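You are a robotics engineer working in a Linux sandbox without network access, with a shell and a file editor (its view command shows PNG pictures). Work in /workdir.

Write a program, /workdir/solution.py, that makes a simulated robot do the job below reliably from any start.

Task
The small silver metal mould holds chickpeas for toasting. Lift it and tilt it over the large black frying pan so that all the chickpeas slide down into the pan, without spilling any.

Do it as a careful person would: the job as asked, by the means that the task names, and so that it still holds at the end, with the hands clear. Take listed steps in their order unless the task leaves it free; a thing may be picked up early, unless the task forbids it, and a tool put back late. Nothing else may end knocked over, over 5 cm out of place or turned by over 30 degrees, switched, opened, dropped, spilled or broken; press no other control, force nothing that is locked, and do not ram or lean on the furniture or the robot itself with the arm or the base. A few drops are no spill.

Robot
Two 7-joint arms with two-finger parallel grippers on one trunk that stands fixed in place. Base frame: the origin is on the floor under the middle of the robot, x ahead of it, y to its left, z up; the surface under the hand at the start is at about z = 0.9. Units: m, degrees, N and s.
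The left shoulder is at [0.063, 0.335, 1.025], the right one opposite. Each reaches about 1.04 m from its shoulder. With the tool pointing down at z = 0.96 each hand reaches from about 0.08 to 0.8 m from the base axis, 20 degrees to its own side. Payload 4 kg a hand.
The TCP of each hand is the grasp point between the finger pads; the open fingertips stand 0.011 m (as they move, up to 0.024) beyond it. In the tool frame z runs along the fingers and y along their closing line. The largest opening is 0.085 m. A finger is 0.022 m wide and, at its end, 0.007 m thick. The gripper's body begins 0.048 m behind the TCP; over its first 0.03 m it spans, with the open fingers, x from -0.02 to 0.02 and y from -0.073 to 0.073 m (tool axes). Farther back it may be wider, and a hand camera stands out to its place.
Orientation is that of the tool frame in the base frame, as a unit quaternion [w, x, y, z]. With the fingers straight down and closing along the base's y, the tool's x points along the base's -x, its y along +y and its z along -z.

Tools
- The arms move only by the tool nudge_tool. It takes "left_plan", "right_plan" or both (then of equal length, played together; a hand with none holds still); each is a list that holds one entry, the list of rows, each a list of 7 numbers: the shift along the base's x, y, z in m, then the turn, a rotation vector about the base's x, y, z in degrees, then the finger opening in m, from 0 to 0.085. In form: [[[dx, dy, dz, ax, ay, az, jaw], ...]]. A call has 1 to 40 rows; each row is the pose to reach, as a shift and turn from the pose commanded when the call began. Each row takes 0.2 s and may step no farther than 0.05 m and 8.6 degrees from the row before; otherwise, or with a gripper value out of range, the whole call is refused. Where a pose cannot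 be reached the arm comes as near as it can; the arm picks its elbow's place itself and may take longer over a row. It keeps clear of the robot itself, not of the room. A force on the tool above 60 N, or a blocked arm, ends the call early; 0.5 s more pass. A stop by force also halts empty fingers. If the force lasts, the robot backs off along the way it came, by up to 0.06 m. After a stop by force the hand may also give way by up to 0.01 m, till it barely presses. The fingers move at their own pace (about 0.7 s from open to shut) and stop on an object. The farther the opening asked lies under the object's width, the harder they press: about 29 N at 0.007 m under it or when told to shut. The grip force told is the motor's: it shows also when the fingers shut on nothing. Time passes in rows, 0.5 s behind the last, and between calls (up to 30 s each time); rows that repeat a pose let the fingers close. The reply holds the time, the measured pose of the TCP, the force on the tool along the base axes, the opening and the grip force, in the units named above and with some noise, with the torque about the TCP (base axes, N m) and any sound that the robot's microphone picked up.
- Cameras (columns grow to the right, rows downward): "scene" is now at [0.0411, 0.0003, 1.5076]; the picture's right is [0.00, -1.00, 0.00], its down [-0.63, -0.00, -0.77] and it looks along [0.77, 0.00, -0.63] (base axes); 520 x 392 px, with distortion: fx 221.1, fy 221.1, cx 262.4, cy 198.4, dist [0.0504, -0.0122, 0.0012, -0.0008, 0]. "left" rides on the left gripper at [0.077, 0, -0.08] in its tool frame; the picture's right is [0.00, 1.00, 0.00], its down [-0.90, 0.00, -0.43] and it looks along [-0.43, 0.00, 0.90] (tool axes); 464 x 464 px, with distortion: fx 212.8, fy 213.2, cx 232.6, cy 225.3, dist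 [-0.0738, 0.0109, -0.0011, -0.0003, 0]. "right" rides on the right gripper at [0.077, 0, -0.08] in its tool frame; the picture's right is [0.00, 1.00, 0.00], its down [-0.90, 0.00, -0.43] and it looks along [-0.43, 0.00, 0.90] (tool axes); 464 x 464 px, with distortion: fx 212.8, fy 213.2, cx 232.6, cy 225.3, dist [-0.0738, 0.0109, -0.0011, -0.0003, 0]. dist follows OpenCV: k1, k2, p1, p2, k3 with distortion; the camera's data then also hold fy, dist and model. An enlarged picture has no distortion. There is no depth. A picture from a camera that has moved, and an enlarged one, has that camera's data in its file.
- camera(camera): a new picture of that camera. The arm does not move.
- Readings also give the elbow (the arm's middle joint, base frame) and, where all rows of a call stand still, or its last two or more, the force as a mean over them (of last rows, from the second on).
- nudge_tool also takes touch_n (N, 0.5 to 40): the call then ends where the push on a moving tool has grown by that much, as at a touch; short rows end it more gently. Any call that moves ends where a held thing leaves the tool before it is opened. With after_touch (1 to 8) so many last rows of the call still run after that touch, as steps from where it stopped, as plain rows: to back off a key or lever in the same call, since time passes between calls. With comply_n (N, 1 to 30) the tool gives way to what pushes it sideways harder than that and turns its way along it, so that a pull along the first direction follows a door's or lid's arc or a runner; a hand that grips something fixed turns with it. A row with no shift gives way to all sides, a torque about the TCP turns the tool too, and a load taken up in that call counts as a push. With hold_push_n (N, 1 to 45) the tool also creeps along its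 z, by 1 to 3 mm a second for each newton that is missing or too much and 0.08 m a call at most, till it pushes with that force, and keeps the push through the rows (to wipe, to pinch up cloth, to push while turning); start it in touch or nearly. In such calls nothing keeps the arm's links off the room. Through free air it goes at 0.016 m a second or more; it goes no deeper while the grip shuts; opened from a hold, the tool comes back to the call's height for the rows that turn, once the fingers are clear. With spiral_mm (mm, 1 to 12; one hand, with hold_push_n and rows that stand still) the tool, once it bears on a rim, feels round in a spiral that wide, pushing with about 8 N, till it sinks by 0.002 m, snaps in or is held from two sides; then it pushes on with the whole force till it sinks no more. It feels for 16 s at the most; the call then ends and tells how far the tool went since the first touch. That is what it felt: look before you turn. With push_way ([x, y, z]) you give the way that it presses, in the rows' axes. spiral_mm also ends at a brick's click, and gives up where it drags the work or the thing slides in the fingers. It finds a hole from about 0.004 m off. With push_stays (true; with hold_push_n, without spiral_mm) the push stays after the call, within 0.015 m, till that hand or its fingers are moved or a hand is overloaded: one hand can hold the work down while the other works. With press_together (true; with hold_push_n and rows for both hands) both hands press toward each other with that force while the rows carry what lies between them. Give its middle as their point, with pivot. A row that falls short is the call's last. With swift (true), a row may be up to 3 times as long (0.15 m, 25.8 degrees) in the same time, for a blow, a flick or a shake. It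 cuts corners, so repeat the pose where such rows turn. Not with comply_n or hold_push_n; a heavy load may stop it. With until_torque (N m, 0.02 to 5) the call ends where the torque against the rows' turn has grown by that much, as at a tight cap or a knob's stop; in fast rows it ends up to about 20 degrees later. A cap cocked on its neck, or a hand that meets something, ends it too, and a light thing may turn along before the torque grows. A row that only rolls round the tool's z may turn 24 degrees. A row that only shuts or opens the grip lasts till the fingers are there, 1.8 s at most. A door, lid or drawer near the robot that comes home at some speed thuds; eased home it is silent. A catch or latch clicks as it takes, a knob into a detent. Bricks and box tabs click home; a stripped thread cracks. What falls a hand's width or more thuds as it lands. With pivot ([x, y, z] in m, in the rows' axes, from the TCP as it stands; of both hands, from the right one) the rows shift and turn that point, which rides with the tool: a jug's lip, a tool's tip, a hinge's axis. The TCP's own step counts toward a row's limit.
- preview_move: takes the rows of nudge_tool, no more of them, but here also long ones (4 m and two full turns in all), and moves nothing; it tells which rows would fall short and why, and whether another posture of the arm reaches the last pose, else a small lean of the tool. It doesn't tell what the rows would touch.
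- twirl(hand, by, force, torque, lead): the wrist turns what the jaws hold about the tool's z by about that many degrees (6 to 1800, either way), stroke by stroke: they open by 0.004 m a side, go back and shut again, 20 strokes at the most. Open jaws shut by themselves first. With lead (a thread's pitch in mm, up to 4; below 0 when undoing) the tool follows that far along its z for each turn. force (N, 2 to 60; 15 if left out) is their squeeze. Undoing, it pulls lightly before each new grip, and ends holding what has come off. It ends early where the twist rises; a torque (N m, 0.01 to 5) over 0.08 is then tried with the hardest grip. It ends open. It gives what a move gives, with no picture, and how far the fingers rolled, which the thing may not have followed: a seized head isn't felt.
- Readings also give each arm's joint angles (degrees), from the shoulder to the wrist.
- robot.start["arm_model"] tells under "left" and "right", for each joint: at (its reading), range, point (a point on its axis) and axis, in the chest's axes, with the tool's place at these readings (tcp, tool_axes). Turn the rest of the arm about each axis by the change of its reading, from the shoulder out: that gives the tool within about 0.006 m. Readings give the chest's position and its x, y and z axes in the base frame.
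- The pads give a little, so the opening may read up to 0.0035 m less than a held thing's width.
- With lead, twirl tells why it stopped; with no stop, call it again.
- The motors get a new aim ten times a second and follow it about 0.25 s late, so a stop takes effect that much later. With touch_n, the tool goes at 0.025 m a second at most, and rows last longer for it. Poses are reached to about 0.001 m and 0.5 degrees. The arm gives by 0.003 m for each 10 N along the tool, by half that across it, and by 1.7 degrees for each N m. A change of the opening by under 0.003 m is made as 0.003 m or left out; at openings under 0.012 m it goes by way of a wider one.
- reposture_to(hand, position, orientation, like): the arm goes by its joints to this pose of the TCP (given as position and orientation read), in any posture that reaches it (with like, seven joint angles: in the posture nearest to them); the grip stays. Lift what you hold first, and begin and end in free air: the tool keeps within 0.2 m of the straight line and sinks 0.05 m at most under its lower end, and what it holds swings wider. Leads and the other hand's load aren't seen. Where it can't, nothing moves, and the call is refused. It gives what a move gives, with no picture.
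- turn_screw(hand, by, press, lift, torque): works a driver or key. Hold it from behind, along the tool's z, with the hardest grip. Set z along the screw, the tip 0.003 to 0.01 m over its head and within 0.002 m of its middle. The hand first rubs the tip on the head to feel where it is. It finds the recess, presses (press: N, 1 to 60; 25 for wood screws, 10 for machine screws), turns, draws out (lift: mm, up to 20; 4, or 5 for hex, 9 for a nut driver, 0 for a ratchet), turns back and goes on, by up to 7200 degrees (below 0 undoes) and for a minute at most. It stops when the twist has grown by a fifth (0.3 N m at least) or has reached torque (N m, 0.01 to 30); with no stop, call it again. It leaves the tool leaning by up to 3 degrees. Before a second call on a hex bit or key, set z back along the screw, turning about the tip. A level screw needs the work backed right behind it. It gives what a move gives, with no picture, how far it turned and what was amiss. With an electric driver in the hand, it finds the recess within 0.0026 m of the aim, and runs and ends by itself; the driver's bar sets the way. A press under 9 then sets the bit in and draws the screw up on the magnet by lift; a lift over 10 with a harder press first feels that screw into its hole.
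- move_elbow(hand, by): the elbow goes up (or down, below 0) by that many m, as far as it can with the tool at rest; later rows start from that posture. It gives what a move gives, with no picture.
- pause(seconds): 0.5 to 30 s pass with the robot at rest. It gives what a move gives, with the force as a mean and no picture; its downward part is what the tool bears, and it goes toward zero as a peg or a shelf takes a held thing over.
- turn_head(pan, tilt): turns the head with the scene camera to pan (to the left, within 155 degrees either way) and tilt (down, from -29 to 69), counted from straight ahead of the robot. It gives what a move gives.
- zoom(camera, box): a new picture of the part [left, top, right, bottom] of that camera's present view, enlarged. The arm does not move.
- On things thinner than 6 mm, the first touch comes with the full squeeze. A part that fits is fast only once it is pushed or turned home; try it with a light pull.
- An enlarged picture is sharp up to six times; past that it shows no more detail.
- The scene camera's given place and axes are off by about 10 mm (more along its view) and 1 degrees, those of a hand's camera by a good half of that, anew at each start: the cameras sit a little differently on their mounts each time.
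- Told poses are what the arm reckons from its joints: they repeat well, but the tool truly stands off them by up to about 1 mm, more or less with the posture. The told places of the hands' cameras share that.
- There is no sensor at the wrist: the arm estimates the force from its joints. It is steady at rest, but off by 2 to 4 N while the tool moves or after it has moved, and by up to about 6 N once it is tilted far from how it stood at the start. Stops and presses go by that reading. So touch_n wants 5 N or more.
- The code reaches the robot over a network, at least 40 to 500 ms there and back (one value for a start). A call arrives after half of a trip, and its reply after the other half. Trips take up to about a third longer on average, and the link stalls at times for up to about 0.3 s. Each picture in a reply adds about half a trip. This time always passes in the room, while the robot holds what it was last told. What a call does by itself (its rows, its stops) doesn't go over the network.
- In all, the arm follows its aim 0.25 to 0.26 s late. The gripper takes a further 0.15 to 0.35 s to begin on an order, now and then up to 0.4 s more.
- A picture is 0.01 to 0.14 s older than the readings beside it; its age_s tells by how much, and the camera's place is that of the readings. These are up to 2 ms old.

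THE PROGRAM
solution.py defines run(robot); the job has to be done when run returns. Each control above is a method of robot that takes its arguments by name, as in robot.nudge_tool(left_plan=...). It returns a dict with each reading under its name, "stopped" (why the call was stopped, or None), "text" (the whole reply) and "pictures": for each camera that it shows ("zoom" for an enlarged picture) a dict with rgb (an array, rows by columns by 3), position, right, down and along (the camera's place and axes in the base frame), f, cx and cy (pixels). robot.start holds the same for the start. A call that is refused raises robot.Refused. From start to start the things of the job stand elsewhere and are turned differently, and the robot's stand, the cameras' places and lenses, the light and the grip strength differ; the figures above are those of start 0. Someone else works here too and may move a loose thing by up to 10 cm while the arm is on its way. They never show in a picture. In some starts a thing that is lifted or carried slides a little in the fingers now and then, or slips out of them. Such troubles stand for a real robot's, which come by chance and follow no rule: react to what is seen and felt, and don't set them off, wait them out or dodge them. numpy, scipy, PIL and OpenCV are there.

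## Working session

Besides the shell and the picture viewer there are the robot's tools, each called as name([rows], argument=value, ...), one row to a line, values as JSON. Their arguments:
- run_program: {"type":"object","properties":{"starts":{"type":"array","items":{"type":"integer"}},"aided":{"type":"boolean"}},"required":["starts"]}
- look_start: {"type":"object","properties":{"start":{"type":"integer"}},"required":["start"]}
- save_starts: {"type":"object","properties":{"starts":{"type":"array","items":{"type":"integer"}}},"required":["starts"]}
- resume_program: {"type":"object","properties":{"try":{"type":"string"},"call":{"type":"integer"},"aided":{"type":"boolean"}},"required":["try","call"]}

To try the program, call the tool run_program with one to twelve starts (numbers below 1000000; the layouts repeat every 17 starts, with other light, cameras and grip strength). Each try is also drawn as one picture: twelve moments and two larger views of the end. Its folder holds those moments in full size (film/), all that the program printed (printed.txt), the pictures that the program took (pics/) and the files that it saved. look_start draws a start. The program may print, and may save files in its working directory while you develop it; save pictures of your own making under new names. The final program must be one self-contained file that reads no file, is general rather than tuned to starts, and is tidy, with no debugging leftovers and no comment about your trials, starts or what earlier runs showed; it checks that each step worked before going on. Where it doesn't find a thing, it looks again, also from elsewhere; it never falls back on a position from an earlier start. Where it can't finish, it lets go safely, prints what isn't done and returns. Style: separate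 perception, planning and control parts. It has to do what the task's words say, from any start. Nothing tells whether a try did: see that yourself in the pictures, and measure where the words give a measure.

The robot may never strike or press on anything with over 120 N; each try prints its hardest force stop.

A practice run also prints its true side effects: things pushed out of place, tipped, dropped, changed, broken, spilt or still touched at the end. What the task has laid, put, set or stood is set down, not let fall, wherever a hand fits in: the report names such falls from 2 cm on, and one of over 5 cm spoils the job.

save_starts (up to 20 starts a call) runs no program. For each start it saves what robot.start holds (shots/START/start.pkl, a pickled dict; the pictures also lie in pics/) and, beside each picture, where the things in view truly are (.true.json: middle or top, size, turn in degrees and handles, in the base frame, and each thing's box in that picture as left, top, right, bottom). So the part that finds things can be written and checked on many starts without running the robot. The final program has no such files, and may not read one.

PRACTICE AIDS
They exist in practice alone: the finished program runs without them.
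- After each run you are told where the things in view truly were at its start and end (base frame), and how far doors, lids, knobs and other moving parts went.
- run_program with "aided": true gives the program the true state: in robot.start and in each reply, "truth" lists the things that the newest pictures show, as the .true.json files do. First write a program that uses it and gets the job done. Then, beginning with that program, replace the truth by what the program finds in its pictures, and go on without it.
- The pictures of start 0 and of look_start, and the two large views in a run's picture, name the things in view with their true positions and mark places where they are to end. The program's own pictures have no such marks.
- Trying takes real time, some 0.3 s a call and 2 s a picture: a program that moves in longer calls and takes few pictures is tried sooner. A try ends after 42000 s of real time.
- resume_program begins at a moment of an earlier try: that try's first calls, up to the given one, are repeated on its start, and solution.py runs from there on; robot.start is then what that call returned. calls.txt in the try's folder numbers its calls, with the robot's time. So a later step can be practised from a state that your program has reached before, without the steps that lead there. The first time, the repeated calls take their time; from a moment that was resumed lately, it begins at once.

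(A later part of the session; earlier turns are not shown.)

```bash
cd /workdir; ls; ls dev; ls runs | tail -20; cat solution.py | wc -l; diff solution.py dev/v3.py && echo same
```

```text
dev
pics
runs
shots
solution.py
start0
base.py
collect1.py
collect2.py
ends.py
film.py
geo.py
griptest.py
griptest2.py
holdtest_tail.py
kin.py
logs.py
perc.py
pourtest.py
replay.py
rows8.py
sheet.py
spread.py
t1.py
t2.py
t3.py
t4.py
t5.py
t6.py
t7.py
t8.py
v1.py
v2.py
v3.py
018_start8
019_start8
020_start29
020_start30
020_start31
020_start32
020_start33
020_start34
020_start35
020_start36
020_start37
020_start38
020_start39
020_start40
021_start11
021_start2
021_start20
021_start22
021_start33
021_start36
732
same
```

```bash
cd /workdir; cat dev/v3.py
```

```text
"""Pours the chickpeas from the small metal mould into the frying pan.

The head camera finds the rims of mould and pan, and the left hand's camera measures them.
The left hand takes the mould from the side at its rim, rolls it over with its lip just inside
the pan, makes sure that it is empty and stands it back where it was.
Lengths are in metres and angles in degrees, in the base frame unless said otherwise.
"""
from collections import namedtuple

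import cv2
import numpy as np
from scipy.ndimage import gaussian_filter1d
from scipy.optimize import least_squares
from scipy.spatial.transform import Rotation

Vessel = namedtuple("Vessel", "name radius height height_doubt thin_rim least_score")
Rim = namedtuple("Rim", "centre radius")
Pose = namedtuple("Pose", "position axes")

HAND = "left"
UP = np.array([0.0, 0.0, 1.0])
COUNTER_Z = 0.9
MOULD = Vessel("mould", radius=0.038, height=0.049, height_doubt=0.002, thin_rim=False, least_score=0.6)
PAN = Vessel("pan", radius=0.148, height=0.057, height_doubt=0.008, thin_rim=True, least_score=0.3)
CHICKPEA_AREA = 1.5e-4


class Setback(Exception):
    """A step did not work; the job can be taken up again after a new look."""


class GiveUp(Exception):
    """The job cannot be finished."""


# ---------------------------------------------------------------------------- perception

HEAD_POSES = [(0, 42), (30, 42), (-30, 42), (0, 58), (0, 28)]
WORK_AREA_MIDDLE, WORK_AREA_REACH = (0.65, 0.05), (0.4, 0.65)
MOUNT_DOUBT = np.array([0.005] * 3 + [0.009] * 3)


class View:
    """A picture with its camera; mount is the camera's shift and turn (rad) from its told place."""

    def __init__(self, picture, mount=(0.0,) * 6):
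        self.rgb = np.asarray(picture["rgb"], np.float32)
        self.position = np.array(picture["position"], float)
        self.axes = np.array([picture["right"], picture["down"], picture["along"]], float)
        self.focal = np.array([picture["f"], picture.get("fy", picture["f"])], float)
        self.middle = np.array([picture["cx"], picture["cy"]], float)
        self.distortion = picture.get("dist", (0.0,) * 5)
        self.size = np.array(self.rgb.shape[1::-1])
        self.mount = np.array(mount)

    def placement(self, mount):
        return self.position + mount[:3] @ self.axes, Rotation.from_rotvec(mount[3:]).as_matrix() @ self.axes

    def sight_lines(self, points):
        position, axes = self.placement(self.mount)
        return (points - position) @ axes.T

    def project(self, points):
        """The pixels of the points, and whether each lies in the picture."""
        local = self.sight_lines(points)
        x, y = np.moveaxis(np.clip(local[..., :2] / np.maximum(local[..., 2:], 1e-3), -1.6, 1.6), -1, 0)
        k1, k2, p1, p2, k3 = self.distortion
        r2 = x * x + y * y
        gain = 1 + r2 * (k1 + r2 * (k2 + r2 * k3))
        bent = np.stack([x * gain + 2 * p1 * x * y + p2 * (r2 + 2 * x * x),
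                         y * gain + 2 * p2 * x * y + p1 * (r2 + 2 * y * y)], -1)
        pixels = bent * self.focal + self.middle
        seen = (local[..., 2] > 0.02) & (r2 < 2.5) & np.all((pixels > 1) & (pixels < self.size - 2), -1)
        return pixels.astype(np.float32), seen

    def sample(self, points):
        pixels, seen = self.project(points)
        return cv2.remap(self.rgb, pixels, None, cv2.INTER_LINEAR, borderMode=cv2.BORDER_REPLICATE), seen

    def pixel_size(self, point):
        return np.linalg.norm(point - self.position) / self.focal[0]


def level_distance(a, b):
    return np.linalg.norm((a - b)[..., :2], axis=-1)


def level_grid(centre, reach, step):
    ticks = [np.arange(-int(r / step), int(r / step) + 1) * step for r in np.broadcast_to(reach, 2)]
    x, y = np.meshgrid(*ticks, indexing="ij")
    return centre + np.dstack([x, y, np.zeros_like(x)])


def brightness(rgb):
    return np.log(rgb.mean(-1) + 12)


def yellowness(rgb):
    return np.log(rgb[..., :2].mean(-1) + 10) - np.log(rgb[..., 2] + 10)


def colour_cast(view):
    """The yellowness of what is grey or white, as most of a kitchen is."""
    rgb = cv2.GaussianBlur(view.rgb, (0, 0), 2)[::4, ::4]
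    grey = rgb.mean(-1)
    usable = (grey >= np.median(grey)) & (rgb.max(-1) < 245)
    return np.median(yellowness(rgb)[usable]) if usable.any() else 0.0


def find_rims(view, vessel, around, reach, count=1):
    """The best (score, rim) matches within reach of a point, seen on the level plane through it.

    The score is the share of the circle along which an edge runs.
    """
    step = max(vessel.radius / 45, 0.6 * view.pixel_size(around))
    grid = level_grid(around, np.add(reach, 1.2 * vessel.radius), step)
    rgb, seen = view.sample(grid)
    grey = cv2.GaussianBlur(brightness(rgb), (0, 0), 0.8)
    slope = (cv2.Sobel(grey, -1, 0, 1) + 1j * cv2.Sobel(grey, -1, 1, 0)) / 8 * seen
    edges = slope ** 2 / (np.abs(slope) ** 2 + 0.02 ** 2)
    ticks = np.arange(-int(1.2 * vessel.radius / step), int(1.2 * vessel.radius / step) + 1)
    offsets = ticks[:, None] + 1j * ticks
    radii = vessel.radius * np.linspace(0.91, 1.09, 7)
    scores = []
    for radius in radii:
        band = np.exp(-0.5 * (np.abs(offsets) - radius / step) ** 2)
        ring = band / band.sum() * np.exp(2j * np.angle(offsets))
        scores.append(sum(cv2.filter2D(np.float32(part(edges)), -1, np.float32(part(ring)),
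                                       borderType=cv2.BORDER_CONSTANT) for part in (np.real, np.imag)))
    score, size = np.max(scores, 0), np.argmax(scores, 0)
    score[np.any(np.abs(grid - around)[..., :2] > reach, -1)] = -1
    matches = []
    for _ in range(count):
        best = np.unravel_index(np.argmax(score), score.shape)
        matches.append((float(score[best]), Rim(grid[best], radii[size[best]])))
        score[level_distance(grid, grid[best]) < vessel.radius] = -1
    return matches


def find_rim(view, vessel, around, reach):
    """The vessel's rim near a point, or None."""
    score, rim = find_rims(view, vessel, around, reach)[0]
    return rim if score >= vessel.least_score else None


def trace_rim(view, vessel, rim):
    """Sight lines, in the camera's axes, to the points of the edge that runs along a rough rim."""
    pixel = view.pixel_size(rim.centre)
    angles = np.linspace(0, 2 * np.pi, 240, endpoint=False)
    spokes = np.column_stack([np.cos(angles), np.sin(angles), np.zeros_like(angles)])
    radii = rim.radius + np.linspace(-1, 1, 41) * max(3 * pixel, 0.06 * vessel.radius)
    points = rim.centre + spokes[:, None] * radii[:, None]
    rgb, seen = view.sample(points)
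    grey = gaussian_filter1d(brightness(rgb), 1, axis=0, mode="wrap")
    blur = 0.6 * pixel / (radii[1] - radii[0])
    if vessel.thin_rim:
        strength = -gaussian_filter1d(grey, blur, order=2, mode="nearest") * blur ** 2
    else:
        strength = np.abs(gaussian_filter1d(grey, blur, order=1, mode="nearest")) * blur
    peak = strength.argmax(1)
    keep = seen.all(1) & (peak > 2) & (peak < len(radii) - 3) & (strength.max(1) > 0.02)
    return view.sight_lines(points[keep, peak[keep]])


def fit_rim(vessel, sightings, mount, calibrate):
    """Fits one level circle to the rims in (view, rough rim) pairs from the hand's camera.

    With calibrate, the camera's mounting error is fitted too. Gives the rim, that error and the
    share of the edge points that agree with the fit.
    """
    traces = [(view, trace_rim(view, vessel, rim), view.pixel_size(rim.centre)) for view, rim in sightings]
    usual = np.array([COUNTER_Z + vessel.height, vessel.radius])
    doubt = np.array([vessel.height_doubt, 0.02 * vessel.radius])

    def misses_px(x):
        misses = []
        for view, lines, pixel in traces:
            position, axes = view.placement(x[4:] if calibrate else mount)
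            rays = lines @ axes
            hits = position + rays * ((x[2] - position[2]) / rays[:, 2:])
            misses.append((level_distance(hits, x[:3]) - x[3]) / pixel)
        return np.concatenate(misses)

    def residuals(x):
        miss = misses_px(x)
        priors = [(x[2:4] - usual) / doubt] + ([x[4:] / MOUNT_DOUBT] if calibrate else [])
        return np.concatenate([0.3 * miss / (1 + miss ** 2) ** 0.35, *priors])

    rough = sightings[-1][1]
    x = least_squares(residuals, np.r_[rough.centre, rough.radius, mount if calibrate else []], x_scale=0.001).x
    misses = misses_px(x)
    return Rim(x[:3], x[3]), (x[4:] if calibrate else mount), np.sum(np.abs(misses) < 1.5) / max(len(misses), 60)


def chickpeas_within(view, rim):
    """The area of cream colour that is seen through a rim, counted in chickpeas."""
    step = rim.radius / 50
    grid = level_grid(rim.centre, rim.radius, step)
    rgb, seen = view.sample(grid)
    cream = yellowness(cv2.GaussianBlur(rgb, (0, 0), 2)) - colour_cast(view) > 0.065
    inside = seen & (level_distance(grid, rim.centre) < 0.9 * rim.radius)
    return np.sum(cream & inside) * step ** 2 / CHICKPEA_AREA


def is_dark_within(view, rim):
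    rgb, _ = view.sample(level_grid(rim.centre, 0.6 * rim.radius, rim.radius / 20))
    return np.median(rgb) < 0.6 * np.percentile(view.rgb, 95)


def new_chickpeas(before, after, pan):
    """Cream patches that have turned up between two like pictures, in chickpeas: in the pan, outside it."""
    step = 0.002
    grid = level_grid(pan.centre, 2.2 * pan.radius, step)
    old, new = (cv2.GaussianBlur(view.sample(grid)[0], (0, 0), 1) for view in (before, after))
    seen = before.project(grid)[1] & after.project(grid)[1]
    gain = brightness(new) - cv2.dilate(brightness(old), np.ones((3, 3)))
    fresh = seen & (gain - np.median(gain[seen]) > 0.5) & (yellowness(new) - colour_cast(after) > 0.04)
    fresh = cv2.morphologyEx(fresh.astype(np.uint8), cv2.MORPH_OPEN, np.ones((3, 3))) > 0
    inside = level_distance(grid, pan.centre) < pan.radius
    return [np.sum(fresh & part) * step ** 2 / CHICKPEA_AREA for part in (inside, ~inside)]


class Eyes:
    """Takes the pictures, and keeps what is known of the hand camera's mounting error."""

    def __init__(self, robot):
        self.robot = robot
        self.mount = np.zeros(6)
        self.head = None

    def hand_view(self):
        return View(self.robot.camera(camera=HAND)["pictures"][HAND], self.mount)

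    def scene_view(self, head):
        if head != self.head:
            self.robot.turn_head(pan=head[0], tilt=head[1])
            self.head = head
        return View(self.robot.camera(camera="scene")["pictures"]["scene"])

    def enlarged(self, scene, rim):
        """A close view of a rim and its surroundings in the present scene view."""
        half_width = np.clip(2.4 * rim.radius / scene.pixel_size(rim.centre), 45, 150)
        half = half_width * scene.size / scene.size[0]
        middle = np.clip(scene.project(rim.centre)[0], half, scene.size - half)
        box = [int(edge) for edge in (*(middle - half), *(middle + half))]
        return View(self.robot.zoom(camera="scene", box=box)["pictures"]["zoom"])

    def search(self, vessel, looks_right):
        """Looks over the counter for a vessel, with the head turned one way after another."""
        middle = np.array([*WORK_AREA_MIDDLE, COUNTER_Z + vessel.height])
        for head in HEAD_POSES:
            scene = self.scene_view(head)
            for _, candidate in find_rims(scene, vessel, middle, WORK_AREA_REACH, count=3):
                close = self.enlarged(scene, candidate)
                rim = find_rim(close, vessel, candidate.centre, vessel.radius / 2)
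                if rim and looks_right(close, rim):
                    return rim, close
        raise GiveUp(f"the {vessel.name} is not to be seen standing on the counter")

    def measure(self, vessel, sightings, calibrate=False):
        rim, mount, agreement = fit_rim(vessel, sightings, self.mount, calibrate)
        if agreement < 0.6 or np.any(np.abs(mount) > 4 * MOUNT_DOUBT):
            raise Setback(f"the pictures of the {vessel.name} do not agree")
        self.mount = mount
        return rim


# ------------------------------------------------------------------------------ planning

WRIST_BEHIND_TCP = 0.31
WRIST_NEAREST, WRIST_FARTHEST = 0.29, 0.716
# Joint angles of a posture that leaves the last joint room to roll the mould over.
READY_JOINTS = [-42.0, 4.0, 0.0, 116.0, 111.0, -76.0, -63.0]
GRASP_PITCH = 15
GRASP_UNDER_RIM, GRASP_PAST_MIDDLE = 0.004, 0.002
STAND_OFF = 0.075
CARRY_Z = COUNTER_Z + 0.19
# Balls (middle in the tool frame, radius) round the camera, knuckles and fingertips, and the held mould's rim.
HAND_PARTS = [((0.085, 0, -0.096), 0.027), ((0, 0.062, -0.054), 0.009), ((0, -0.062, -0.054), 0.009),
              ((0, 0.036, 0.003), 0.013), ((0, -0.036, 0.003), 0.013), ((0, 0, 0), MOULD.radius)]
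PAN_DEPTH, PAN_FLOOR_RADIUS = 0.048, 0.118
CLEAR_OF_PAN_WALL, CLEAR_OF_PAN_FLOOR = 0.006, 0.026
POUR_TILT = 122


def level_way(heading):
    return np.array([np.cos(np.radians(heading)), np.sin(np.radians(heading)), 0.0])


def bearing(origin, point):
    return np.degrees(np.arctan2(point[1] - origin[1], point[0] - origin[0]))


def at_height(point, z):
    return np.array([point[0], point[1], z])


def tool_axes(heading, pitch, roll=0.0):
    """Fingers along the heading and pitched down by so much; with no roll the camera is on top."""
    level = np.column_stack([UP, level_way(-90), level_way(0)])
    return Rotation.from_euler("ZYX", [heading, pitch, roll], degrees=True).as_matrix() @ level


def wrist_distance(shoulder, pose):
    return np.linalg.norm(pose.position - WRIST_BEHIND_TCP * pose.axes[:, 2] - shoulder)


def between(a, b, share):
    turn = Rotation.from_matrix(b.axes @ a.axes.T).as_rotvec()
    return Pose(a.position + share * (b.position - a.position),
                Rotation.from_rotvec(share * turn).as_matrix() @ a.axes)


def difference(a, b):
    """The shift and the turn (a rotation vector) that lead from one pose to another."""
    return b.position - a.position, Rotation.from_matrix(b.axes @ a.axes.T).as_rotvec(degrees=True)


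def straight_path(start, goals, step, turn):
    """Poses along straight lines through the goals, at most step and turn apart."""
    path = []
    for goal in goals:
        shift, rotation = difference(start, goal)
        count = int(max(1, np.ceil(np.linalg.norm(shift) / step), np.ceil(np.linalg.norm(rotation) / turn)))
        path += [between(start, goal, k / count) for k in range(1, count + 1)]
        start = goal
    return path


def swing_aside(pose, shoulder, heading):
    """A path that turns the whole arm about its shoulder till the hand stands at that heading."""
    turns = Rotation.from_rotvec(np.outer(np.linspace(0, heading - bearing(shoulder, pose.position), 17)[1:], UP),
                                 degrees=True).as_matrix()
    return [Pose(shoulder + turn @ (pose.position - shoulder), turn @ pose.axes) for turn in turns]


def ready_pose(shoulder):
    return Pose(shoulder + [0.42, 0, 0.13], tool_axes(-45, 25))


def grasp_pose(centre, heading, back=0.0, up=0.0):
< truncated lines 342-394 >
...0.3, pitch) for pitch in range(33, 14, -1)] + [(0.4, 15), (0.5, 15)]
        for back, self.pitch in choices:
            self.spot = beside - back * pan.radius * level_way(ahead)
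            self.heading = bearing(shoulder, self.spot)
            if wrist_distance(shoulder, self.leaning()) < WRIST_FARTHEST:
                return
        raise GiveUp("the pan is out of reach")

    def viewing_pose(self):
        return Pose(self.spot - 0.22 * level_way(self.heading) + 0.155 * UP, tool_axes(self.heading, GRASP_PITCH))

    def upright(self):
        return Pose(self.spot + 0.1 * UP, tool_axes(self.heading, GRASP_PITCH))

    def leaning(self):
        return Pose(self.spot + 0.085 * UP, tool_axes(self.heading, self.pitch, 30))

    def tilted(self, tilt, pitch=None):
        """The pose in which the mould leans by that much from upright."""
        pitch = self.pitch if pitch is None else pitch
        tilt_rad, pitch_rad, held_rad = np.radians([tilt, pitch, GRASP_PITCH])
        cosine = (np.cos(tilt_rad) - np.sin(pitch_rad) * np.sin(held_rad)) / (np.cos(pitch_rad) * np.cos(held_rad))
        heading = self.heading - np.interp(tilt, [45, 70], [0, self.TURN_IN])
        axes = tool_axes(heading, pitch, np.degrees(np.arccos(np.clip(cosine, -0.98, 1))))
        for_base = self.spot[2] + np.interp(tilt, [45, 75], [0.075, 0.012])
        return Pose(at_height(self.spot, max(for_base, lowest_over_pan(self.pan, self.spot, axes))), axes)

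    def tilting(self, first, last):
        return [self.tilted(tilt) for tilt in np.linspace(first, last, int(abs(last - first) / 3) + 1)]

    def righting(self):
        """The way back to upright, well above the chickpeas that now lie in the pan."""
        height = self.leaning().position[2]
        return [Pose(at_height(pose.position, height), pose.axes) for pose in self.tilting(POUR_TILT, 45)[::3]] + [
            self.leaning(), self.upright()]

    def shaking_out(self):
        """A steeper tilt with short jogs along the mould's axis, for chickpeas that cling."""
        steep = self.tilted(140, min(self.pitch, 24))
        mouth = steep.axes @ [np.cos(np.radians(GRASP_PITCH)), 0, -np.sin(np.radians(GRASP_PITCH))]
        return [steep] + [Pose(steep.position - 0.008 * mouth, steep.axes), steep] * 4


# ------------------------------------------------------------------------------- control

JAW_OPEN, JAW_SHUT = 0.085, 0.059
LEAST_HELD_GAP = 0.062
MOST_ROWS = 40


class Arm:
    """Moves one arm along paths of poses, and watches that it gets there and keeps its hold."""

    def __init__(self, robot, side):
        self.robot, self.side = robot, side
        chest = np.array(robot.start["chest position"])
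        self.shoulder = chest + np.array(robot.start["arm_model"][side]["point"][1]) @ robot.start["chest axes"]
        self.reading = robot.start
        self.aim = self.pose
        self.jaw = JAW_OPEN
        self.holding = False

    @property
    def pose(self):
        w, x, y, z = self.reading[f"{self.side}_orientation"]
        return Pose(np.array(self.reading[f"{self.side}_position"]), Rotation.from_quat([x, y, z, w]).as_matrix())

    @property
    def gap(self):
        return self.reading[f"{self.side}_finger_gap"]

    @property
    def joints(self):
        return list(self.reading[f"{self.side}_joint angles"])

    def is_at(self, pose):
        shift, turn = difference(self.pose, pose)
        return np.linalg.norm(shift) < 0.005 and np.linalg.norm(turn) < 3

    def follow(self, path, **options):
        """Plays the path, one pose a row. Tells whether a touch or a force ended it early."""
        for first in range(0, len(path), MOST_ROWS):
            part = path[first:first + MOST_ROWS]
            rows = [[*map(float, np.concatenate(difference(self.aim, pose))), self.jaw] for pose in part]
            self.reading = self.robot.nudge_tool(**{f"{self.side}_plan": [rows]}, **options)
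            stopped, arrived = bool(self.reading["stopped"]), self.is_at(part[-1])
            self.aim = part[-1] if arrived and not stopped else self.pose
            if self.holding and self.gap < LEAST_HELD_GAP:
                self.holding = False
                raise Setback("the mould has left the fingers")
            if stopped:
                return True
            if not arrived:
                raise Setback(f"the {self.side} arm falls short of its pose")
        return False

    def move(self, *goals, step=0.03, turn=5.0, **options):
        if self.follow(straight_path(self.aim, goals, step, turn), **options):
            raise Setback(f"the {self.side} arm was stopped: {self.reading['stopped']}")

    def feel_towards(self, goal, force):
        """Creeps towards the goal, and tells whether it has touched something on the way."""
        return self.follow(straight_path(self.aim, [goal], 0.003, 2.0), touch_n=force)

    def rise(self, z):
        if self.aim.position[2] < z:
            self.move(Pose(at_height(self.aim.position, z), self.aim.axes), step=0.02)

    def reposture(self, pose, joints):
        x, y, z, w = map(float, Rotation.from_matrix(pose.axes).as_quat())
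        self.reading = self.robot.reposture_to(hand=self.side, position=pose.position.tolist(),
                                               orientation=[w, x, y, z], like=joints)
        self.aim = self.pose
        if not self.is_at(pose):
            raise Setback(f"the {self.side} arm did not take up its posture")

    def pinch(self):
        self.jaw = JAW_SHUT
        self.follow([self.aim] * 3)
        self.holding = self.gap >= LEAST_HELD_GAP
        if not self.holding:
            raise Setback("the fingers have shut on nothing")

    def release(self):
        self.jaw, self.holding = JAW_OPEN, False
        for _ in range(3):
            self.follow([self.aim] * 2)
            if self.gap > JAW_OPEN - 0.002:
                return
        raise Setback("the fingers do not open")


class Job:
    """The steps of the job, each with its check, and what is known so far."""

    ATTEMPTS = 8

    def __init__(self, robot):
        self.eyes = Eyes(robot)
        self.arm, self.idle_arm = Arm(robot, HAND), Arm(robot, "right")
        self.parking = None
        self.mould = None
        self.pan = None
        self.pan_before = None
        self.home = None
        self.heading = None
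        self.emptied = False
        self.stood_back = False

    def carry_out(self):
        self.clear_the_view()
        self.pan, self.pan_before = self.eyes.search(PAN, is_dark_within)
        for _ in range(self.ATTEMPTS):
            try:
                self.go_on()
                return
            except Setback as setback:
                print(f"Setback: {setback}.")
                self.back_off()
        raise GiveUp("there were too many setbacks")

    def go_on(self):
        """Does the steps that are still to do."""
        if not self.arm.holding:
            self.pick_up()
        if not self.emptied:
            self.pour()
        self.stand_back()

    def back_off(self):
        """Brings the hand straight up into free air; an empty hand opens first."""
        try:
            if not self.arm.holding:
                self.arm.release()
                self.arm.rise(self.arm.aim.position[2] + 0.02)
            self.arm.rise(CARRY_Z)
        except Setback as setback:
            print(f"Setback while backing off: {setback}.")

    def clear_the_view(self):
        for arm, heading in ((self.idle_arm, -45), (self.arm, 45)):
            arm.move(*swing_aside(arm.aim, arm.shoulder, heading), step=0.045, turn=8)
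        self.parking = self.arm.aim, self.arm.joints

    def is_the_mould(self, view, rim):
        return self.emptied or chickpeas_within(view, rim) > 1

    def search_for_mould(self):
        """Finds the mould with the head camera, with the arm out of the way."""
        ready = ready_pose(self.arm.shoulder)
        if not self.arm.is_at(self.parking[0]):
            self.arm.move(ready)
            self.arm.reposture(*self.parking)
        self.mould, _ = self.eyes.search(MOULD, self.is_the_mould)
        self.arm.reposture(ready, READY_JOINTS)

    def sight_mould(self, tolerance):
        """A view of the mould and its rim in it; it has to be where it is expected."""
        view, expected = self.eyes.hand_view(), self.mould.centre
        rim = find_rim(view, MOULD, expected, 0.14)
        self.mould = rim if rim and self.is_the_mould(view, rim) else None
        if self.mould is None:
            raise Setback("the hand's camera does not see the mould")
        if level_distance(rim.centre, expected) > tolerance:
            raise Setback("the mould is not where it was expected")
        return view, rim

    def reach_round_mould(self):
        """Measures the mould ever more closely while the open fingers come to lie either side of it."""
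        if self.mould is None:
            self.search_for_mould()
        self.heading = grasp_heading(self.arm.shoulder, self.mould.centre)
        sightings = []
        for pose, tolerance in zip(mould_viewing_poses(self.mould.centre, self.heading), (0.06, 0.025)):
            self.arm.move(pose, turn=7)
            sightings.append(self.sight_mould(tolerance))
        self.mould = self.eyes.measure(MOULD, sightings, calibrate=True)
        for up, options in ((0.065, {"turn": 7}), (0.0, {"step": 0.01, "touch_n": 12})):
            self.arm.move(grasp_pose(self.mould.centre, self.heading, STAND_OFF, up), **options)
            sightings.append(self.sight_mould(0.008))
            self.mould = self.eyes.measure(MOULD, sightings, calibrate=True)
        self.arm.move(grasp_pose(self.mould.centre, self.heading), step=0.01)
        height = self.mould.centre[2]
        self.mould = self.eyes.measure(MOULD, [self.sight_mould(0.007)])
        self.mould = self.mould._replace(centre=at_height(self.mould.centre, height))

    def take_hold(self):
        """Pinches the rim, and turns round it till the fingers lie across its widest, where they hold best."""
        first_heading = self.heading
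        for tries_left in range(4, -1, -1):
            self.arm.move(grasp_pose(self.mould.centre, self.heading), step=0.005, turn=4)
            self.arm.pinch()
            turn = turn_to_widest(self.arm.gap)
            print(f"The fingers span {1000 * self.arm.gap:.1f} mm of the mould.")
            if turn < 9 or not tries_left:
                return
            self.arm.release()
            self.heading += turn if self.heading < first_heading else -turn

    def pick_up(self):
        self.reach_round_mould()
        self.take_hold()
        if self.home is None:
            self.home = self.mould.centre
        self.arm.rise(CARRY_Z)
        self.look_into_held_mould()

    def look_into_held_mould(self):
        """How many chickpeas' worth of cream colour the upright mould in the hand shows."""
        view = self.eyes.hand_view()
        score, rim = find_rims(view, MOULD, self.arm.pose.position + GRASP_UNDER_RIM * UP, 0.03)[0]
        if score < 0.25:
            raise Setback("the mould is not seen upright between the fingers")
        return chickpeas_within(view, rim)

    def sight_pan(self, reach):
        view = self.eyes.hand_view()
        rim = find_rim(view, PAN, self.pan.centre, reach)
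        if rim is None:
            raise Setback("the hand's camera does not see the pan where it was expected")
        self.pan = rim
        return view, rim

    def bring_over_pan(self):
        """Measures the pan on the way to it and again from just above it."""
        self.arm.move(PourPlan(self.arm.shoulder, self.pan).viewing_pose(), turn=4)
        sightings = [self.sight_pan(0.16)]
        plan = PourPlan(self.arm.shoulder, self.pan)
        self.arm.move(plan.upright(), plan.leaning(), step=0.025, turn=4)
        sightings.append(self.sight_pan(0.03))
        self.pan = self.eyes.measure(PAN, sightings)
        return PourPlan(self.arm.shoulder, self.pan)

    def pour(self):
        plan = self.bring_over_pan()
        for shake in (False, True, True):
            self.arm.move(*plan.tilting(45, 75), step=0.008, turn=4, touch_n=15)
            self.arm.move(*[plan.tilted(t) for t in (80, 85.5, 91, 96.5, 102, 107, 111.5, 115.5, 119, 122)], step=0.01, turn=8.5)
            if shake:
                self.arm.move(*plan.shaking_out(), step=0.01, turn=4)
            self.arm.move(*[self.arm.aim] * 6)
            self.arm.move(*plan.righting(), step=0.015, turn=8)
            if self.look_into_held_mould() < 0.2:
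                self.emptied = True
                self.arm.move(plan.viewing_pose())
                return
            print("Some chickpeas are still in the mould.")
            self.arm.move(plan.leaning())
        raise GiveUp("some chickpeas do not leave the mould")

    def stand_back(self):
        """Stands the mould on the place that it came from, lets go and sees that it stands."""
        self.arm.rise(CARRY_Z)
        above = grasp_pose(self.home, self.heading, up=CARRY_Z - self.home[2])
        self.arm.move(above, turn=4)
        self.arm.move(grasp_pose(self.home, self.heading, up=0.028), step=0.02)
        for _ in range(3):
            self.arm.feel_towards(grasp_pose(self.home, self.heading, up=-0.01), force=6)
            if self.arm.pose.position[2] < self.home[2] + 0.002:
                break
        self.arm.release()
        self.mould = Rim(self.home, MOULD.radius)
        self.arm.move(grasp_pose(self.home, self.heading, back=0.03, up=0.07), step=0.015)
        self.sight_mould(0.04)
        self.stood_back = True
        self.arm.rise(CARRY_Z)

    def withdraw(self):
        """Leaves the mould standing if it is still held, and takes the hand away."""
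        if self.arm.holding:
            self.stand_back()
        self.back_off()
        if self.parking and not self.arm.is_at(self.parking[0]):
            self.arm.move(ready_pose(self.arm.shoulder))

    def report(self):
        if not self.emptied:
            print("Not done: the chickpeas have not all been poured.")
        if self.home is not None and not self.stood_back:
            print("Not done: the mould has not been seen standing in its place again.")
        if self.emptied:
            pan, view = self.eyes.search(PAN, is_dark_within)
            inside, outside = new_chickpeas(self.pan_before, view, pan)
            print(f"debug {inside:.1f} {outside:.2f}")
            if inside < 1:
                print("Not done: no chickpeas are seen in the pan.")
            elif outside > 0.4:
                print("The chickpeas are poured, but some seem to lie outside the pan.")
            else:
                print("The mould is empty and the chickpeas lie in the pan.")


def run(robot):
    job = Job(robot)
    for part in (job.carry_out, job.withdraw, job.report):
        try:
            part()
        except (GiveUp, Setback, robot.Refused) as trouble:
            print(f"Could not go on: {trouble}.")
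```

```bash
cd /workdir; sed -n 338,398p dev/v3.py; cat dev/holdtest_tail.py
```

```text
    return Pose(shoulder + [0.42, 0, 0.13], tool_axes(-45, 25))


def grasp_pose(centre, heading, back=0.0, up=0.0):
    position = centre + (GRASP_PAST_MIDDLE - back) * level_way(heading) + (up - GRASP_UNDER_RIM) * UP
    return Pose(position, tool_axes(heading, GRASP_PITCH))


def grasp_heading(shoulder, centre):
    """A heading for the grasp, from which the hand can still turn 20 degrees left or 30 right."""
    heading = bearing(shoulder, centre) - 10
    for _ in range(100):
        if wrist_distance(shoulder, grasp_pose(centre, heading)) > WRIST_NEAREST:
            break
        heading -= 1
    return heading - 20


def mould_viewing_poses(centre, heading):
    """Two views with the hand rolled either way, which shows up the camera's mounting error."""
    poses = [tool_axes(heading - 12 * side, 48, 45 * side) for side in (1, -1)]
    return [Pose(centre - 0.13 * axes[:, 2] + 0.01 * UP, axes) for axes in poses]


def turn_to_widest(gap):
    """How far the hand must turn, one way or the other, to pinch the faceted rim across its widest."""
    return min(30.0, np.degrees(np.arccos(min(1.0, gap / (2 * MOULD.radius)))))


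def lowest_over_pan(pan, point, axes):
    """The lowest height of the TCP above the point at which hand and mould keep clear of pan and chickpeas."""
    heights = []
    for middle, radius in HAND_PARTS:
        offset = axes @ middle
        outermost = level_distance(point + offset, pan.centre) + radius
        below = np.interp(outermost, [PAN_FLOOR_RADIUS, pan.radius], [CLEAR_OF_PAN_FLOOR - PAN_DEPTH, CLEAR_OF_PAN_WALL])
        heights.append(pan.centre[2] + below + radius - offset[2])
    return max(heights)


class PourPlan:
    """Poses for pouring into a pan by rolling the hand to the right, as low as the hand allows.

    The hand comes straight from the shoulder, so that the wrist passes its stretched posture
    without having to spin; only then does it turn a little, to keep its camera over the pan.
    """

    TURN_IN = 7

    def __init__(self, shoulder, pan):
        self.pan = pan
        ahead = bearing(shoulder, pan.centre) - self.TURN_IN
        beside = pan.centre + 0.28 * pan.radius * level_way(ahead - 90)
        # A steep hand can go lowest; pouring nearer to the robot leaves the reach for it.
        choices = [(0.07, pitch) for pitch in range(40, 33, -1)]
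        choices += [(back, 34) for back in np.linspace(0.07, 0.3, 12)]
        choices += [(0.3, pitch) for pitch in range(33, 14, -1)] + [(0.4, 15), (0.5, 15)]
        for back, self.pitch in choices:
            self.spot = beside - back * pan.radius * level_way(ahead)
            self.heading = bearing(shoulder, self.spot)
            if wrist_distance(shoulder, self.leaning()) < WRIST_FARTHEST:

V={'A':(30,.945,2,None),'B':(30,.945,2,.0015),'C':(0,.930,2,None),'D':(0,.930,2,.0015),'E':(30,.930,2,None),'F':(30,.930,2,.0015),'G':(30,.938,10,None),'H':(0,.938,13,None)}
REPS=3
def run(robot):
    global LEAST_HELD_GAP
    LEAST_HELD_GAP=-1
    job=Job(robot); job.clear_the_view(); arm=job.arm
    def T(name='flan mould'):
        t=[t for t in arm.reading['truth'] if t['name']==name]
        if not t: arm.reading={**arm.reading,**robot.camera(camera='scene')}; t=[t for t in arm.reading['truth'] if t['name']==name]
        return t[0]
    pan=np.array([t for t in robot.start['truth'] if t['name']=='large frying pan'][0]['centre'])
    arm.reposture(ready_pose(arm.shoulder),READY_JOINTS)
    mid=np.array([pan[0]-.21,pan[1]+.5,0]); rng=np.random.default_rng(int(T()['centre'][0]*1e4)); out=open('out.txt','w')
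    try:
      for key in [k for _ in range(REPS) for k in rng.permutation(list(V))]:
        f,z,dep,light=V[key]; t=T()
        if t['tilt']>10: out.write('TIPPED\n'); break
        h=grasp_heading(arm.shoulder,np.array(t['centre']))+25; h-=(h-t['yaw']-f)%60+rng.uniform(-3,3)
        m=np.array([*t['centre'][:2],z])+level_way(h)*dep/1000; R=tool_axes(h,15); hd=level_way(h)
        arm.move(Pose(m-.075*hd+[0,0,.07],R),Pose(m-.075*hd,R),Pose(m,R),step=.025,turn=7)
        arm.jaw=.059 if z>.94 else .045; arm.follow([arm.aim]*3)
        if light:
            g=arm.gap; arm.jaw=g+.006; arm.follow([arm.aim]*2); arm.jaw=g-light; arm.follow([arm.aim]*3)
        F=arm.reading['left_gripper_force']; tr=[]
        def note():
            t=T(); P=arm.pose; v=P.axes.T@(np.array(t['centre'])-P.position)*1000; hh=np.degrees(np.arctan2(P.axes[1,2],P.axes[0,2]))
            tr.append(f"{arm.gap*1000:.1f}/{v[0]:.0f},{v[2]:.0f}/{(hh-t['yaw']-f+30)%60-30:.0f}"); return np.linalg.norm(v)<55
        note(); h0=grasp_heading(arm.shoulder,at_height(mid,.945)); ok=True
        W=[Pose(m+[0,0,.05],R)]+[Pose(at_height(mid,z+.05)+[.05*a,.09*b,0],tool_axes(h0+15*b,15)) for a,b in [(1,1),(1,-1),(-1,1),(-1,-1)]*2]+[Pose(at_height(mid,z+.002),tool_axes(h0,15))]
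        for w in W:
            st=arm.follow(straight_path(arm.aim,[w],.02,4))
            if not note() or st: tr.append('LOST'); break
        out.write(f"{key} {F:.0f}N "+' '.join(tr)+f" t{T()['tilt']}\n"); out.flush()
        arm.release(); p=arm.aim; arm.move(Pose(p.position-.075*at_height(p.axes[:,2],0)+[0,0,.02],p.axes))
    except Setback as e: out.write(f'END {e}\n')
    out.close()
```

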